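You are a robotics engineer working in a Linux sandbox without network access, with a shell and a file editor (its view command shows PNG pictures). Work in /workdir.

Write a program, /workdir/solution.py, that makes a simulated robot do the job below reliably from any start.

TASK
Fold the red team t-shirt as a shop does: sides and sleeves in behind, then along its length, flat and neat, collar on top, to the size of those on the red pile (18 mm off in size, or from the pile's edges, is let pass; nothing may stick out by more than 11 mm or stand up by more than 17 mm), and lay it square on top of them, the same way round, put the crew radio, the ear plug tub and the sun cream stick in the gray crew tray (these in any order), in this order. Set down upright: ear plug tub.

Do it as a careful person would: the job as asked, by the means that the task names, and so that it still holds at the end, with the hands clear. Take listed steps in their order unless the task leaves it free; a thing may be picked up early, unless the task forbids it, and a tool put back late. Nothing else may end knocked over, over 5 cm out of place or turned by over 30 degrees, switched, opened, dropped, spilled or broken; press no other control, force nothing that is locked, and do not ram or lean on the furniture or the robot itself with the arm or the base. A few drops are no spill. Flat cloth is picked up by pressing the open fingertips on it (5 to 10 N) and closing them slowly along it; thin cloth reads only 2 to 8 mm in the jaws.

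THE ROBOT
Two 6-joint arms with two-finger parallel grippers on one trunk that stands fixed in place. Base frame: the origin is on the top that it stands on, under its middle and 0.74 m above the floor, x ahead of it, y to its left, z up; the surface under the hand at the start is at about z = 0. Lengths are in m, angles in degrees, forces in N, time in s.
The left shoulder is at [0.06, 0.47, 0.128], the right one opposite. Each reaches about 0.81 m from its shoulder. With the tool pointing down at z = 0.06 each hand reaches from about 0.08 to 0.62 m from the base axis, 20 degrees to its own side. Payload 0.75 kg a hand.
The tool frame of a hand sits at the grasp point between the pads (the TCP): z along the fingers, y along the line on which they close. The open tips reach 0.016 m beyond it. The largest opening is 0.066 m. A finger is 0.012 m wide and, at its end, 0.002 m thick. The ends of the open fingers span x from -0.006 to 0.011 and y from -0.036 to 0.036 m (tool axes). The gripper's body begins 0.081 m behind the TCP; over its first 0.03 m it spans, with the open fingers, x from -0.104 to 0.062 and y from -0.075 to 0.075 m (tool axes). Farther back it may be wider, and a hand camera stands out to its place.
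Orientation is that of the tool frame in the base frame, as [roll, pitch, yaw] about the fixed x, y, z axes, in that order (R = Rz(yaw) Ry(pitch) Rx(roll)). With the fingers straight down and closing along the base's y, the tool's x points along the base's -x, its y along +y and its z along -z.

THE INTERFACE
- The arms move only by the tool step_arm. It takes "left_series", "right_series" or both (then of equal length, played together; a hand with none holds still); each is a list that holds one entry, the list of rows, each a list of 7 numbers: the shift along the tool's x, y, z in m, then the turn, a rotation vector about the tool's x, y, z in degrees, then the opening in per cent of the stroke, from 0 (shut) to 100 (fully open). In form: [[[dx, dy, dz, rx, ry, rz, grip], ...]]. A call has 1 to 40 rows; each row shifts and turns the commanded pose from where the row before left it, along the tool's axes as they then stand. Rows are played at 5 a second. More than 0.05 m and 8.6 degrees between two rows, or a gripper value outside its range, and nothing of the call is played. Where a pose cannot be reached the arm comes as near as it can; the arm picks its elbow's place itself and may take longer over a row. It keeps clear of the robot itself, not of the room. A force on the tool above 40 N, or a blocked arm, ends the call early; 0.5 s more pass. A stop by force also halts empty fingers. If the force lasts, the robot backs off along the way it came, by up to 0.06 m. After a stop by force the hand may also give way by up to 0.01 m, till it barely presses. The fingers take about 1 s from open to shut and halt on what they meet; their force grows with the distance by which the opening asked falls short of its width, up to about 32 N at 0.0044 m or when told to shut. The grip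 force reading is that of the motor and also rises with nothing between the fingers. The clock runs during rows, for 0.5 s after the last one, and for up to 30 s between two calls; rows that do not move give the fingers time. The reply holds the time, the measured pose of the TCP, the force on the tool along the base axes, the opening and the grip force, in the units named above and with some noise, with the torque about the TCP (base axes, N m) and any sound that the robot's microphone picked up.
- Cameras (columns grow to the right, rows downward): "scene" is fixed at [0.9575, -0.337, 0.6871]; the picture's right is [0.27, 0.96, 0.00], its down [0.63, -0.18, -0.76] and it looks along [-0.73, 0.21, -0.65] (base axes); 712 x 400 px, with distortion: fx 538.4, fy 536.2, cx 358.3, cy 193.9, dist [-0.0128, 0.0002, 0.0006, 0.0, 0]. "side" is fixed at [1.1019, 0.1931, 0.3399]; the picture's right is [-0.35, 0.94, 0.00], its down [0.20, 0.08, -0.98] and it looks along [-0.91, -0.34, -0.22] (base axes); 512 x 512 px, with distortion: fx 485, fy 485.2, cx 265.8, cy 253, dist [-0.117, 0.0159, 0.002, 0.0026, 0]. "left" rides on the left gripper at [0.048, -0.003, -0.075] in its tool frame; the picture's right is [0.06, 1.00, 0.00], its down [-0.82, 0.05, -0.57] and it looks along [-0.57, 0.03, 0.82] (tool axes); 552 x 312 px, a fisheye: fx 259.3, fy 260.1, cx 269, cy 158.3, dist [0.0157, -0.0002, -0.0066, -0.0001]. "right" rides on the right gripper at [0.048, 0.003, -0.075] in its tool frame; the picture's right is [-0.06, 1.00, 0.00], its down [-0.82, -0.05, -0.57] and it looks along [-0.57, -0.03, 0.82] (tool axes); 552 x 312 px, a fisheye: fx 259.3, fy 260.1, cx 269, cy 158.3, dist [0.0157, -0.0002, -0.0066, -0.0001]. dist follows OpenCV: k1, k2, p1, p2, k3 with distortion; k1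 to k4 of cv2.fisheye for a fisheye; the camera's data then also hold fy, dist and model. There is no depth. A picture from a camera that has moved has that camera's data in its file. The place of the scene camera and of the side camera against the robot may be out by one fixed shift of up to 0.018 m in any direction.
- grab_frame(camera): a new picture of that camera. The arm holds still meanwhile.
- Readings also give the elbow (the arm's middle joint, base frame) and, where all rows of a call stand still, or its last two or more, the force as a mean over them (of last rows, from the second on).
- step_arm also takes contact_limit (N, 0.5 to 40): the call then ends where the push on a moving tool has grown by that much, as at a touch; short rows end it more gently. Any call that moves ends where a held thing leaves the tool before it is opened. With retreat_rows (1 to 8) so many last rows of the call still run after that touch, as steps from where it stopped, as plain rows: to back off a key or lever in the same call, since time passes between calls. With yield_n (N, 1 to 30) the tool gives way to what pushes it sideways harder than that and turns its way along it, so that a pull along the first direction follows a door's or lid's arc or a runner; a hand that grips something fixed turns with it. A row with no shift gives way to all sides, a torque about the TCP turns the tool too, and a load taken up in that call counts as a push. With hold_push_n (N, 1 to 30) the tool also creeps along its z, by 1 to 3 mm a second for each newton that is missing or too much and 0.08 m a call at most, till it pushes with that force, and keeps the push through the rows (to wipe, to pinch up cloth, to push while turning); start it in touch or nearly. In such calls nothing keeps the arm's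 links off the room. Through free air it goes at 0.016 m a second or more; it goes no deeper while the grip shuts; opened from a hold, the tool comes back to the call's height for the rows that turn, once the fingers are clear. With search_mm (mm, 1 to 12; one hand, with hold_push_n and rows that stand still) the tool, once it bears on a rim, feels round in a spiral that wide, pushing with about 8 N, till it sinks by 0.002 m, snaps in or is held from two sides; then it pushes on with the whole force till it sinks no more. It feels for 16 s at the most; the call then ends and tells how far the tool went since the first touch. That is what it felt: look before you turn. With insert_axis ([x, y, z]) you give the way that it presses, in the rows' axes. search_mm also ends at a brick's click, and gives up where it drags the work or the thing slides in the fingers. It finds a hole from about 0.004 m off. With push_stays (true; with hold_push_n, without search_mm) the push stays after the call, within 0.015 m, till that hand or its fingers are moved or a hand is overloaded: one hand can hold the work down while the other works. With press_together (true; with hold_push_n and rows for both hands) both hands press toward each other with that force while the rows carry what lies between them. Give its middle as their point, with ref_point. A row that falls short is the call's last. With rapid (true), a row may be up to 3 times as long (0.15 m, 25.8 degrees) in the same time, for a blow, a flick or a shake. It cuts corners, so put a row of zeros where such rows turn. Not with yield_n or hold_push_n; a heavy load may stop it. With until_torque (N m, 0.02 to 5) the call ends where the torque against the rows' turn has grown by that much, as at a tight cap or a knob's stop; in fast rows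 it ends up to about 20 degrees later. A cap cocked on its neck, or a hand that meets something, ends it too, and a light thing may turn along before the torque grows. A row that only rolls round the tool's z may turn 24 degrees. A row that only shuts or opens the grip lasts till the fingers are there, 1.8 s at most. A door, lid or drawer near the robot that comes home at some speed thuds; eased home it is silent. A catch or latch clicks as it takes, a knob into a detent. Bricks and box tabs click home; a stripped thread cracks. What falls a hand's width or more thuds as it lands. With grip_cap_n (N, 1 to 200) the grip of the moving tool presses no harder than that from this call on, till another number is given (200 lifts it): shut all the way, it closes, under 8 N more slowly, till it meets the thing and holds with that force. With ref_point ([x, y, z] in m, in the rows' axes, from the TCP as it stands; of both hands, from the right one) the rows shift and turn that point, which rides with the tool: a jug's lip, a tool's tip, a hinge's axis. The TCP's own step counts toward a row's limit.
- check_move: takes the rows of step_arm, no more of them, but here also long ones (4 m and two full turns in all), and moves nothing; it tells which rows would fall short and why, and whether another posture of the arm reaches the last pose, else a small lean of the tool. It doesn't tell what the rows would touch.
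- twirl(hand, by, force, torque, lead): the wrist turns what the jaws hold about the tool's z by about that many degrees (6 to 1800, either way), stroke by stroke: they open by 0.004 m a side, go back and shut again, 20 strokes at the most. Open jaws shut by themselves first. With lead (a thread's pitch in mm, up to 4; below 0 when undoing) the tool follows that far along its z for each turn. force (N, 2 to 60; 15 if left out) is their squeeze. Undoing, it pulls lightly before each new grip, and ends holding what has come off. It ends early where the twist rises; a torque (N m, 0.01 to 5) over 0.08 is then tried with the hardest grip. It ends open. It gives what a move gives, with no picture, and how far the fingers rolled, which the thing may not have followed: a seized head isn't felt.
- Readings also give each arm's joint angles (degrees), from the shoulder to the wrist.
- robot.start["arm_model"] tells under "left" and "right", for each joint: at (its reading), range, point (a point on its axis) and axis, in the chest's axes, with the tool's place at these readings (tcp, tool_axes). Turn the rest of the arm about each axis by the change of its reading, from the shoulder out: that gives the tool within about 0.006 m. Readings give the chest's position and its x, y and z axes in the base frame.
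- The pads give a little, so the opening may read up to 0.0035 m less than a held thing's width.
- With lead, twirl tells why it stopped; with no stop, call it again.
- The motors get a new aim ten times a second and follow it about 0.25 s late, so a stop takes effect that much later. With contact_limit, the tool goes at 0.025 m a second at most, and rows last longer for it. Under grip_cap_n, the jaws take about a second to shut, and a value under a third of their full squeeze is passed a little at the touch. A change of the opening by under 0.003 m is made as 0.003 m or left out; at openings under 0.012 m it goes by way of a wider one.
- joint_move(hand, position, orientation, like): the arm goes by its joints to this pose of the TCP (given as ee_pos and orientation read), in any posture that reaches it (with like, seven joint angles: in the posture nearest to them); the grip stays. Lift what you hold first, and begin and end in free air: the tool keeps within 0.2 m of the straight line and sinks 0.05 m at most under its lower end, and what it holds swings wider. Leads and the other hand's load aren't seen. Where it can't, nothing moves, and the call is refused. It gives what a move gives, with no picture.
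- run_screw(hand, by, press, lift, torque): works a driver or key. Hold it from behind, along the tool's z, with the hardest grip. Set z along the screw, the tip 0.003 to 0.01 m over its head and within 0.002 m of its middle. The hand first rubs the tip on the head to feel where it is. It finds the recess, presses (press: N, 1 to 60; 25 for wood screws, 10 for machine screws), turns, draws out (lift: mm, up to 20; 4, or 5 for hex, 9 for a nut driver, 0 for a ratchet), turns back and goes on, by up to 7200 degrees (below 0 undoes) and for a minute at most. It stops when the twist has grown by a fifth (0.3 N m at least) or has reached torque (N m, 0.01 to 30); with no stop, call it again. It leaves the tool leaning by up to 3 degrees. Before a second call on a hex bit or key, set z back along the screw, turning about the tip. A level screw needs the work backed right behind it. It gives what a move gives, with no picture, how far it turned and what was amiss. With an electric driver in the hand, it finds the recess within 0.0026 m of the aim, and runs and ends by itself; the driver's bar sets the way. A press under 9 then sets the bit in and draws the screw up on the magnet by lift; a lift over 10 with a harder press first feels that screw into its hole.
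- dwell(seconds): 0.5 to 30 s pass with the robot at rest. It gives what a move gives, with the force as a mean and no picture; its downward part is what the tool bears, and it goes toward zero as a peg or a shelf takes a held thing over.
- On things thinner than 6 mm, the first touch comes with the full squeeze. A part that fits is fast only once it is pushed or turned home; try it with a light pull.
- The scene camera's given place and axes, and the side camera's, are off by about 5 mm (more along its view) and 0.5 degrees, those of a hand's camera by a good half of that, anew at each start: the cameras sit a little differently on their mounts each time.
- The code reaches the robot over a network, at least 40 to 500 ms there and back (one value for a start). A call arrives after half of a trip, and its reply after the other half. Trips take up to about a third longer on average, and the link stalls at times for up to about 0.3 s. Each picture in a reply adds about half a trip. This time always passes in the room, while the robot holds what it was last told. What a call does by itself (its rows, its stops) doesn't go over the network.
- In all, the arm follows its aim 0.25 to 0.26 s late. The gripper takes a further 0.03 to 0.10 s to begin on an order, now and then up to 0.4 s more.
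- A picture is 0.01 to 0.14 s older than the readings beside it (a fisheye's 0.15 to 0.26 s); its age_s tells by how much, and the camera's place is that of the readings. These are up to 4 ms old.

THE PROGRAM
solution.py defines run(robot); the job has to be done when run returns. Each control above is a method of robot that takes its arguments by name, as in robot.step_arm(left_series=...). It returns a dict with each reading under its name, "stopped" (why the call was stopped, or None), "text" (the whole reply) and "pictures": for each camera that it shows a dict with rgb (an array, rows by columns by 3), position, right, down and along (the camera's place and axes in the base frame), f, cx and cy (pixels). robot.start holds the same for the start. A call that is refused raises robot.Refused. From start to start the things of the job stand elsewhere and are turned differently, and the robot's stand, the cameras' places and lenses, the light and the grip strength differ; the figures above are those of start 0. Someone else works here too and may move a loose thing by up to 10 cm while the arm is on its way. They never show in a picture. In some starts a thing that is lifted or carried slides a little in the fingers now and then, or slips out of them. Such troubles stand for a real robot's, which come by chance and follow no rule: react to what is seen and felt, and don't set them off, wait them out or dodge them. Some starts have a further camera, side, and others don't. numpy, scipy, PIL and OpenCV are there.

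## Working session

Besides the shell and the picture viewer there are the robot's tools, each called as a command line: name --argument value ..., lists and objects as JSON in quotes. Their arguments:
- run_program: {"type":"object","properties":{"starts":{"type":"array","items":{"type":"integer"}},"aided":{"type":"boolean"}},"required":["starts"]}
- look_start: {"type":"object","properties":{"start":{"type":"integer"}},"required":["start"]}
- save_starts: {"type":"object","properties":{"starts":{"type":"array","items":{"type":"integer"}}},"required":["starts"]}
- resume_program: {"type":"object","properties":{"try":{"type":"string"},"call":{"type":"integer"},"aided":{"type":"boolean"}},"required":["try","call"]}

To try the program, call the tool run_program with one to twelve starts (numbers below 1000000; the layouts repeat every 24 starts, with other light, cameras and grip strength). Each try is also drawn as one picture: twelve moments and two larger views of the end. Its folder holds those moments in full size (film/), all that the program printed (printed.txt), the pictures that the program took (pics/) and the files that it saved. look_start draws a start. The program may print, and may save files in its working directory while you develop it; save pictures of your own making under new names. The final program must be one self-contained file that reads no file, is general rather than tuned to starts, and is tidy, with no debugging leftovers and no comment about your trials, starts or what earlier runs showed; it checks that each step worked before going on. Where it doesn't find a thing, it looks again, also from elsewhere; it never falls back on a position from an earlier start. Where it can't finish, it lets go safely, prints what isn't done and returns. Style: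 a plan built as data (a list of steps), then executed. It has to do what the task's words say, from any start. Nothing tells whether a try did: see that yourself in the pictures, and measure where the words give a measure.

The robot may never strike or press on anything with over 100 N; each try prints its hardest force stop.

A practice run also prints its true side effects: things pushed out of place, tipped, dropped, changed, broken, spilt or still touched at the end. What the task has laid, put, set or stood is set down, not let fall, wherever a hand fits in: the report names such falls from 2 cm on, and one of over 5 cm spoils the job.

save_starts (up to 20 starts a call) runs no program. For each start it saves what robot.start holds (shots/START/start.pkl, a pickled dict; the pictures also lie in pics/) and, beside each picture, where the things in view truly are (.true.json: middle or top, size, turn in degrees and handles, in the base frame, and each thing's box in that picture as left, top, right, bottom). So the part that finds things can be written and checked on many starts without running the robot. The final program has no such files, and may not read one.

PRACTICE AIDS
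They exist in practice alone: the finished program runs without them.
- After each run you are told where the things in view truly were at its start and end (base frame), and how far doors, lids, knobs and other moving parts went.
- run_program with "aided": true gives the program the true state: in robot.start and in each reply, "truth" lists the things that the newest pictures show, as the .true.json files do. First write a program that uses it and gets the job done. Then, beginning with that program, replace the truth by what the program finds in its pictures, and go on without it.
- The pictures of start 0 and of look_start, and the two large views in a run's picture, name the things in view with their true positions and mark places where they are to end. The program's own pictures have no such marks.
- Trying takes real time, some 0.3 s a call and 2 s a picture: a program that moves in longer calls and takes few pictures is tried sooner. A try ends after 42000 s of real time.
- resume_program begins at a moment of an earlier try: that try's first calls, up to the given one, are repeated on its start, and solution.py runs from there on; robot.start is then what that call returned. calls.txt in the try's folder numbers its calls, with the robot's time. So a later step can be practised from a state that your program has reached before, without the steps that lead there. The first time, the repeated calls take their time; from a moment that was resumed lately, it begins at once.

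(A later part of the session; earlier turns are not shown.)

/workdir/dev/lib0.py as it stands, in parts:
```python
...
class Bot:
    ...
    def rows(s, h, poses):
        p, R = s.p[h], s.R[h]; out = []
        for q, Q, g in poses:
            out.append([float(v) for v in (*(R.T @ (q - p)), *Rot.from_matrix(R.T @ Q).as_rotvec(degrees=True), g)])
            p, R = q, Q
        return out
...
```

run_program --starts '[228,229,230,231,232,233,234,235,236,237,238,239]' --aided false

```text
start 228: the program ran to its end; ended at 464 s after 238 calls; force stops 0; side effects: none; picture: runs/096_start228/film.png
truly, at the start (base frame, m): red team t-shirt middle [0.321, 0.05, 0.002], its own corners (two of the hem, then the upper outer ends) [[0.581, -0.132, 0.002], [0.581, 0.232, 0.003], [0.194, 0.324, 0.003], [0.194, -0.224, 0.003]], the middle of its top edge [0.097, 0.05, 0.002], 100% lying open; crew radio middle [0.506, -0.24, 0.015], turned 97.0 degrees; gray crew tray top [0.335, -0.35, 0.004], turned 90.0 degrees; ear plug tub middle [0.471, -0.339, 0.023], turned 81.0 degrees; sun cream stick middle [0.522, -0.433, 0.035], turned 108.0 degrees; folded team t-shirt middle [0.402, 0.454, 0.031], turned 88.0 degrees; folded team t-shirt middle [0.404, 0.453, 0.01], turned 85.0 degrees; gray crew tray middle [0.335, -0.35, 0.015], turned 90.0 degrees
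truly, at the end (base frame, m): red team t-shirt middle [0.404, 0.457, 0.051], its own corners (two of the hem, then the upper outer ends) [[0.271, 0.409, 0.043], [0.277, 0.515, 0.05], [0.333, 0.421, 0.052], [0.361, 0.499, 0.051]], the middle of its top edge [0.297, 0.46, 0.049], 29% lying open; crew radio middle [0.32, -0.316, 0.019], turned 90.0 degrees; gray crew tray top [0.335, -0.35, 0.004], turned 90.0 degrees; ear plug tub middle [0.376, -0.393, 0.027], turned 71.0 degrees; sun cream stick middle [0.289, -0.396, 0.039], turned 119.0 degrees; folded team t-shirt middle [0.404, 0.455, 0.031], turned 91.0 degrees; gray crew tray middle [0.335, -0.35, 0.015], turned 90.0 degrees; folded team t-shirt middle [0.401, 0.456, 0.01], turned 89.0 degrees

start 229: the program ran to its end; ended at 460 s after 248 calls; force stops 0; side effects: none; picture: runs/096_start229/film.png
truly, at the start (base frame, m): red team t-shirt middle [0.371, 0.05, 0.002], its own corners (two of the hem, then the upper outer ends) [[0.631, -0.132, 0.002], [0.631, 0.232, 0.003], [0.244, 0.324, 0.003], [0.244, -0.224, 0.003]], the middle of its top edge [0.147, 0.05, 0.002], 100% lying open; crew radio middle [0.547, -0.202, 0.015], turned 97.0 degrees; gray crew tray top [0.385, -0.35, 0.004], turned 90.0 degrees; ear plug tub middle [0.565, -0.281, 0.023], turned 67.0 degrees; sun cream stick middle [0.557, -0.417, 0.035], turned 105.0 degrees; gray crew tray middle [0.385, -0.35, 0.015], turned 90.0 degrees
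truly, at the end (base frame, m): red team t-shirt middle [0.485, 0.424, 0.051], its own corners (two of the hem, then the upper outer ends) [[0.372, 0.383, 0.051], [0.363, 0.488, 0.048], [0.431, 0.368, 0.056], [0.44, 0.471, 0.05]], the middle of its top edge [0.365, 0.411, 0.048], 29% lying open; crew radio middle [0.369, -0.318, 0.019], turned 90.0 degrees; gray crew tray top [0.385, -0.35, 0.004], turned 90.0 degrees; ear plug tub middle [0.426, -0.395, 0.027], turned 57.0 degrees; sun cream stick middle [0.337, -0.4, 0.039], turned 115.0 degrees; gray crew tray middle [0.385, -0.35, 0.015], turned 90.0 degrees; folded team t-shirt middle [0.469, 0.431, 0.031], turned 88.0 degrees; folded team t-shirt middle [0.474, 0.431, 0.01], turned 86.0 degrees

start 230: the program ran to its end; ended at 484 s after 262 calls; force stops 0; side effects: none; picture: runs/096_start230/film.png
truly, at the start (base frame, m): red team t-shirt middle [0.321, 0.0, 0.002], its own corners (two of the hem, then the upper outer ends) [[0.581, -0.182, 0.002], [0.581, 0.182, 0.003], [0.194, 0.274, 0.003], [0.194, -0.274, 0.003]], the middle of its top edge [0.097, 0.0, 0.002], 100% lying open; crew radio middle [0.389, -0.239, 0.015], turned 91.0 degrees; gray crew tray top [0.335, -0.4, 0.004], turned 90.0 degrees; ear plug tub middle [0.55, -0.398, 0.023], turned 118.0 degrees; sun cream stick middle [0.525, -0.329, 0.035], turned 122.0 degrees; folded team t-shirt middle [0.361, 0.419, 0.031], turned 107.0 degrees; folded team t-shirt middle [0.363, 0.41, 0.01], turned 105.0 degrees; gray crew tray middle [0.335, -0.4, 0.015], turned 90.0 degrees
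truly, at the end (base frame, m): red team t-shirt middle [0.376, 0.427, 0.052], its own corners (two of the hem, then the upper outer ends) [[0.288, 0.35, 0.052], [0.248, 0.405, 0.048], [0.348, 0.346, 0.055], [0.308, 0.437, 0.051]], the middle of its top edge [0.26, 0.406, 0.053], 27% lying open; crew radio middle [0.322, -0.368, 0.019], turned 90.0 degrees; gray crew tray top [0.335, -0.4, 0.004], turned 90.0 degrees; ear plug tub middle [0.377, -0.443, 0.027], turned 158.0 degrees; sun cream stick middle [0.285, -0.448, 0.039], turned 163.0 degrees; folded team t-shirt middle [0.36, 0.42, 0.031], turned 112.0 degrees; folded team t-shirt middle [0.359, 0.42, 0.01], turned 111.0 degrees; gray crew tray middle [0.335, -0.4, 0.015], turned 90.0 degrees

start 231: the program ran to its end; ended at 442 s after 249 calls; force stops 0; side effects: none; picture: runs/096_start231/film.png
truly, at the start (base frame, m): red team t-shirt middle [0.371, 0.05, 0.002], its own corners (two of the hem, then the upper outer ends) [[0.631, -0.132, 0.002], [0.631, 0.232, 0.003], [0.244, 0.324, 0.003], [0.244, -0.224, 0.003]], the middle of its top edge [0.147, 0.05, 0.002], 100% lying open; crew radio middle [0.566, -0.198, 0.015], turned 71.0 degrees; gray crew tray top [0.385, -0.35, 0.004], turned 90.0 degrees; ear plug tub middle [0.586, -0.372, 0.023], turned 115.0 degrees; sun cream stick middle [0.516, -0.395, 0.035], turned 90.0 degrees; folded team t-shirt middle [0.414, 0.472, 0.031], turned 95.0 degrees; folded team t-shirt middle [0.414, 0.466, 0.01], turned 92.0 degrees; gray crew tray middle [0.385, -0.35, 0.015], turned 90.0 degrees
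truly, at the end (base frame, m): red team t-shirt middle [0.413, 0.472, 0.052], its own corners (two of the hem, then the upper outer ends) [[0.298, 0.419, 0.049], [0.283, 0.5, 0.052], [0.358, 0.418, 0.055], [0.367, 0.519, 0.051]], the middle of its top edge [0.302, 0.464, 0.049], 28% lying open; crew radio middle [0.367, -0.319, 0.019], turned 90.0 degrees; gray crew tray top [0.385, -0.35, 0.004], turned 90.0 degrees; ear plug tub middle [0.424, -0.396, 0.027], turned 105.0 degrees; sun cream stick middle [0.336, -0.399, 0.039], turned 100.0 degrees; folded team t-shirt middle [0.402, 0.476, 0.031], turned 96.0 degrees; gray crew tray middle [0.385, -0.35, 0.015], turned 90.0 degrees; folded team t-shirt middle [0.398, 0.471, 0.01], turned 93.0 degrees

start 232: the program ran to its end; ended at 586 s after 277 calls; force stops 0; side effects: none; picture: runs/096_start232/film.png
truly, at the start (base frame, m): red team t-shirt middle [0.321, 0.05, 0.002], its own corners (two of the hem, then the upper outer ends) [[0.581, -0.132, 0.002], [0.581, 0.232, 0.003], [0.194, 0.324, 0.003], [0.194, -0.224, 0.003]], the middle of its top edge [0.097, 0.05, 0.002], 100% lying open; crew radio middle [0.372, -0.196, 0.015], turned 69.0 degrees; gray crew tray top [0.335, -0.35, 0.004], turned 90.0 degrees; ear plug tub middle [0.492, -0.316, 0.023], turned 80.0 degrees; sun cream stick middle [0.476, -0.453, 0.035], turned 111.0 degrees; gray crew tray middle [0.335, -0.35, 0.015], turned 90.0 degrees
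truly, at the end (base frame, m): red team t-shirt middle [0.387, 0.486, 0.052], its own corners (two of the hem, then the upper outer ends) [[0.263, 0.483, 0.05], [0.276, 0.543, 0.051], [0.315, 0.448, 0.055], [0.358, 0.554, 0.051]], the middle of its top edge [0.273, 0.509, 0.05], 27% lying open; crew radio middle [0.321, -0.32, 0.019], turned 90.0 degrees; gray crew tray top [0.335, -0.35, 0.004], turned 90.0 degrees; ear plug tub middle [0.374, -0.396, 0.027], turned 70.0 degrees; sun cream stick middle [0.287, -0.4, 0.039], turned 121.0 degrees; folded team t-shirt middle [0.377, 0.491, 0.031], turned 77.0 degrees; gray crew tray middle [0.335, -0.35, 0.015], turned 90.0 degrees; folded team t-shirt middle [0.376, 0.497, 0.01], turned 74.0 degrees

start 233: the program ran to its end; ended at 479 s after 274 calls; force stops 0; side effects: none; picture: runs/096_start233/film.png
truly, at the start (base frame, m): red team t-shirt middle [0.321, 0.05, 0.002], its own corners (two of the hem, then the upper outer ends) [[0.581, -0.132, 0.002], [0.581, 0.232, 0.003], [0.194, 0.324, 0.003], [0.194, -0.224, 0.003]], the middle of its top edge [0.097, 0.05, 0.002], 100% lying open; crew radio middle [0.422, -0.208, 0.015], turned 80.0 degrees; gray crew tray top [0.335, -0.35, 0.004], turned 90.0 degrees; ear plug tub middle [0.53, -0.242, 0.023], turned 66.0 degrees; sun cream stick middle [0.476, -0.404, 0.035], turned 100.0 degrees; gray crew tray middle [0.335, -0.35, 0.015], turned 90.0 degrees
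truly, at the end (base frame, m): red team t-shirt middle [0.354, 0.502, 0.052], its own corners (two of the hem, then the upper outer ends) [[0.262, 0.399, 0.051], [0.217, 0.498, 0.05], [0.336, 0.428, 0.056], [0.299, 0.532, 0.051]], the middle of its top edge [0.253, 0.453, 0.048], 29% lying open; crew radio middle [0.32, -0.317, 0.019], turned 90.0 degrees; gray crew tray top [0.335, -0.35, 0.004], turned 90.0 degrees; ear plug tub middle [0.376, -0.394, 0.027], turned 106.0 degrees; sun cream stick middle [0.288, -0.396, 0.039], turned 100.0 degrees; folded team t-shirt middle [0.345, 0.501, 0.031], turned 114.0 degrees; gray crew tray middle [0.335, -0.35, 0.015], turned 90.0 degrees; folded team t-shirt middle [0.344, 0.501, 0.01], turned 113.0 degrees
sun cream stick: the move ended early: stopped in row 6 (right hand): the held thing left the tool; the commanded pose is now the measured one; trying again

start 234: the program ran to its end; ended at 481 s after 249 calls; force stops 0; side effects: none; picture: runs/096_start234/film.png
truly, at the start (base frame, m): red team t-shirt middle [0.321, 0.0, 0.002], its own corners (two of the hem, then the upper outer ends) [[0.581, -0.182, 0.002], [0.581, 0.182, 0.003], [0.194, 0.274, 0.003], [0.194, -0.274, 0.003]], the middle of its top edge [0.097, 0.0, 0.002], 100% lying open; crew radio middle [0.463, -0.238, 0.015], turned 105.0 degrees; gray crew tray top [0.335, -0.4, 0.004], turned 90.0 degrees; ear plug tub middle [0.528, -0.411, 0.023], turned 65.0 degrees; sun cream stick middle [0.464, -0.324, 0.035], turned 81.0 degrees; folded team t-shirt middle [0.405, 0.422, 0.031], turned 77.0 degrees; folded team t-shirt middle [0.407, 0.423, 0.01], turned 74.0 degrees; gray crew tray middle [0.335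, -0.4, 0.015], turned 90.0 degrees
truly, at the end (base frame, m): red team t-shirt middle [0.404, 0.427, 0.05], its own corners (two of the hem, then the upper outer ends) [[0.27, 0.399, 0.049], [0.299, 0.506, 0.051], [0.332, 0.384, 0.054], [0.354, 0.434, 0.047]], the middle of its top edge [0.292, 0.462, 0.049], 30% lying open; crew radio middle [0.318, -0.37, 0.019], turned 90.0 degrees; gray crew tray top [0.335, -0.4, 0.004], turned 90.0 degrees; ear plug tub middle [0.376, -0.444, 0.027], turned 106.0 degrees; sun cream stick middle [0.288, -0.45, 0.039], turned 52.0 degrees; folded team t-shirt middle [0.403, 0.426, 0.031], turned 79.0 degrees; folded team t-shirt middle [0.401, 0.433, 0.01], turned 77.0 degrees; gray crew tray middle [0.335, -0.4, 0.015], turned 90.0 degrees

start 235: the program ran to its end; ended at 513 s after 257 calls; force stops 0; side effects: none; picture: runs/096_start235/film.png
truly, at the start (base frame, m): red team t-shirt middle [0.371, 0.05, 0.002], its own corners (two of the hem, then the upper outer ends) [[0.631, -0.132, 0.002], [0.631, 0.232, 0.003], [0.244, 0.324, 0.003], [0.244, -0.224, 0.003]], the middle of its top edge [0.147, 0.05, 0.002], 100% lying open; crew radio middle [0.562, -0.198, 0.015], turned 100.0 degrees; gray crew tray top [0.385, -0.35, 0.004], turned 90.0 degrees; ear plug tub middle [0.589, -0.319, 0.023], turned 123.0 degrees; sun cream stick middle [0.559, -0.413, 0.035], turned 108.0 degrees; gray crew tray middle [0.385, -0.35, 0.015], turned 90.0 degrees
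truly, at the end (base frame, m): red team t-shirt middle [0.386, 0.48, 0.052], its own corners (two of the hem, then the upper outer ends) [[0.269, 0.417, 0.049], [0.257, 0.488, 0.053], [0.338, 0.42, 0.056], [0.328, 0.528, 0.051]], the middle of its top edge [0.278, 0.464, 0.048], 28% lying open; crew radio middle [0.367, -0.319, 0.019], turned 90.0 degrees; gray crew tray top [0.385, -0.35, 0.004], turned 90.0 degrees; ear plug tub middle [0.424, -0.395, 0.027], turned 163.0 degrees; sun cream stick middle [0.337, -0.398, 0.039], turned 118.0 degrees; folded team t-shirt middle [0.378, 0.481, 0.031], turned 99.0 degrees; folded team t-shirt middle [0.376, 0.474, 0.01], turned 97.0 degrees; gray crew tray middle [0.385, -0.35, 0.015], turned 90.0 degrees
crew radio: it is not between the fingers; trying again

start 236: the program ran to its end; ended at 451 s after 243 calls; force stops 0; side effects: none; picture: runs/096_start236/film.png
truly, at the start (base frame, m): red team t-shirt middle [0.321, 0.1, 0.002], its own corners (two of the hem, then the upper outer ends) [[0.581, -0.082, 0.002], [0.581, 0.282, 0.003], [0.194, 0.374, 0.003], [0.194, -0.174, 0.003]], the middle of its top edge [0.097, 0.1, 0.002], 100% lying open; crew radio middle [0.508, -0.21, 0.015], turned 91.0 degrees; gray crew tray top [0.335, -0.3, 0.004], turned 90.0 degrees; ear plug tub middle [0.491, -0.293, 0.023], turned 87.0 degrees; sun cream stick middle [0.391, -0.425, 0.035], turned 86.0 degrees; folded team t-shirt middle [0.329, 0.533, 0.031], turned 114.0 degrees; folded team t-shirt middle [0.332, 0.529, 0.01], turned 111.0 degrees; gray crew tray middle [0.335, -0.3, 0.015], turned 90.0 degrees
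truly, at the end (base frame, m): red team t-shirt middle [0.334, 0.537, 0.051], its own corners (two of the hem, then the upper outer ends) [[0.241, 0.436, 0.051], [0.185, 0.533, 0.049], [0.328, 0.462, 0.055], [0.292, 0.57, 0.05]], the middle of its top edge [0.234, 0.489, 0.049], 29% lying open; crew radio middle [0.32, -0.269, 0.019], turned 90.0 degrees; gray crew tray top [0.335, -0.3, 0.004], turned 90.0 degrees; ear plug tub middle [0.377, -0.344, 0.027], turned 48.0 degrees; sun cream stick middle [0.286, -0.348, 0.039], turned 28.0 degrees; folded team t-shirt middle [0.324, 0.537, 0.031], turned 115.0 degrees; gray crew tray middle [0.335, -0.3, 0.015], turned 90.0 degrees; folded team t-shirt middle [0.324, 0.539, 0.01], turned 114.0 degrees

start 237: the program ran to its end; ended at 476 s after 236 calls; force stops 0; side effects: none; picture: runs/096_start237/film.png
truly, at the start (base frame, m): red team t-shirt middle [0.321, 0.05, 0.002], its own corners (two of the hem, then the upper outer ends) [[0.581, -0.132, 0.002], [0.581, 0.232, 0.003], [0.194, 0.324, 0.003], [0.194, -0.224, 0.003]], the middle of its top edge [0.097, 0.05, 0.002], 100% lying open; crew radio middle [0.514, -0.242, 0.015], turned 125.0 degrees; gray crew tray top [0.335, -0.35, 0.004], turned 90.0 degrees; ear plug tub middle [0.507, -0.368, 0.023], turned 59.0 degrees; sun cream stick middle [0.541, -0.437, 0.035], turned 115.0 degrees; gray crew tray middle [0.335, -0.35, 0.015], turned 90.0 degrees
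truly, at the end (base frame, m): red team t-shirt middle [0.423, 0.479, 0.052], its own corners (two of the hem, then the upper outer ends) [[0.304, 0.405, 0.048], [0.292, 0.493, 0.051], [0.389, 0.41, 0.056], [0.369, 0.52, 0.051]], the middle of its top edge [0.319, 0.444, 0.047], 28% lying open; crew radio middle [0.319, -0.319, 0.019], turned 90.0 degrees; gray crew tray top [0.335, -0.35, 0.004], turned 90.0 degrees; ear plug tub middle [0.376, -0.395, 0.027], turned 50.0 degrees; sun cream stick middle [0.29, -0.398, 0.039], turned 145.0 degrees; gray crew tray middle [0.335, -0.35, 0.015], turned 90.0 degrees; folded team t-shirt middle [0.417, 0.483, 0.031], turned 103.0 degrees; folded team t-shirt middle [0.414, 0.476, 0.01], turned 102.0 degrees

start 238: the program ran to its end; ended at 478 s after 257 calls; force stops 0; side effects: none; picture: runs/096_start238/film.png
truly, at the start (base frame, m): red team t-shirt middle [0.371, 0.05, 0.002], its own corners (two of the hem, then the upper outer ends) [[0.631, -0.132, 0.002], [0.631, 0.232, 0.003], [0.244, 0.324, 0.003], [0.244, -0.224, 0.003]], the middle of its top edge [0.147, 0.05, 0.002], 100% lying open; crew radio middle [0.521, -0.218, 0.015], turned 91.0 degrees; gray crew tray top [0.385, -0.35, 0.004], turned 90.0 degrees; ear plug tub middle [0.531, -0.315, 0.023], turned 84.0 degrees; sun cream stick middle [0.542, -0.429, 0.035], turned 81.0 degrees; gray crew tray middle [0.385, -0.35, 0.015], turned 90.0 degrees
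truly, at the end (base frame, m): red team t-shirt middle [0.402, 0.478, 0.052], its own corners (two of the hem, then the upper outer ends) [[0.292, 0.398, 0.052], [0.269, 0.483, 0.053], [0.38, 0.408, 0.056], [0.352, 0.517, 0.051]], the middle of its top edge [0.289, 0.466, 0.05], 28% lying open; crew radio middle [0.366, -0.318, 0.019], turned 91.0 degrees; gray crew tray top [0.385, -0.35, 0.004], turned 90.0 degrees; ear plug tub middle [0.426, -0.394, 0.027], turned 106.0 degrees; sun cream stick middle [0.337, -0.398, 0.039], turned 91.0 degrees; folded team t-shirt middle [0.388, 0.476, 0.031], turned 105.0 degrees; folded team t-shirt middle [0.386, 0.469, 0.01], turned 102.0 degrees; gray crew tray middle [0.385, -0.35, 0.015], turned 90.0 degrees
crew radio: it is not between the fingers; trying again

start 239: the program ran to its end; ended at 462 s after 234 calls; force stops 0; side effects: none; picture: runs/096_start239/film.png
truly, at the start (base frame, m): red team t-shirt middle [0.371, 0.1, 0.002], its own corners (two of the hem, then the upper outer ends) [[0.631, -0.082, 0.002], [0.631, 0.282, 0.003], [0.244, 0.374, 0.003], [0.244, -0.174, 0.003]], the middle of its top edge [0.147, 0.1, 0.002], 100% lying open; crew radio middle [0.563, -0.211, 0.015], turned 76.0 degrees; gray crew tray top [0.385, -0.3, 0.004], turned 90.0 degrees; ear plug tub middle [0.532, -0.333, 0.023], turned 113.0 degrees; sun cream stick middle [0.547, -0.407, 0.035], turned 64.0 degrees; gray crew tray middle [0.385, -0.3, 0.015], turned 90.0 degrees
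truly, at the end (base frame, m): red team t-shirt middle [0.426, 0.521, 0.052], its own corners (two of the hem, then the upper outer ends) [[0.317, 0.446, 0.052], [0.28, 0.55, 0.044], [0.395, 0.444, 0.055], [0.378, 0.563, 0.051]], the middle of its top edge [0.318, 0.486, 0.049], 28% lying open; crew radio middle [0.368, -0.266, 0.019], turned 90.0 degrees; gray crew tray top [0.385, -0.3, 0.004], turned 90.0 degrees; ear plug tub middle [0.425, -0.343, 0.027], turned 102.0 degrees; sun cream stick middle [0.335, -0.347, 0.039], turned 32.0 degrees; gray crew tray middle [0.385, -0.3, 0.015], turned 90.0 degrees; folded team t-shirt middle [0.418, 0.523, 0.031], turned 105.0 degrees; folded team t-shirt middle [0.416, 0.516, 0.01], turned 103.0 degrees
```

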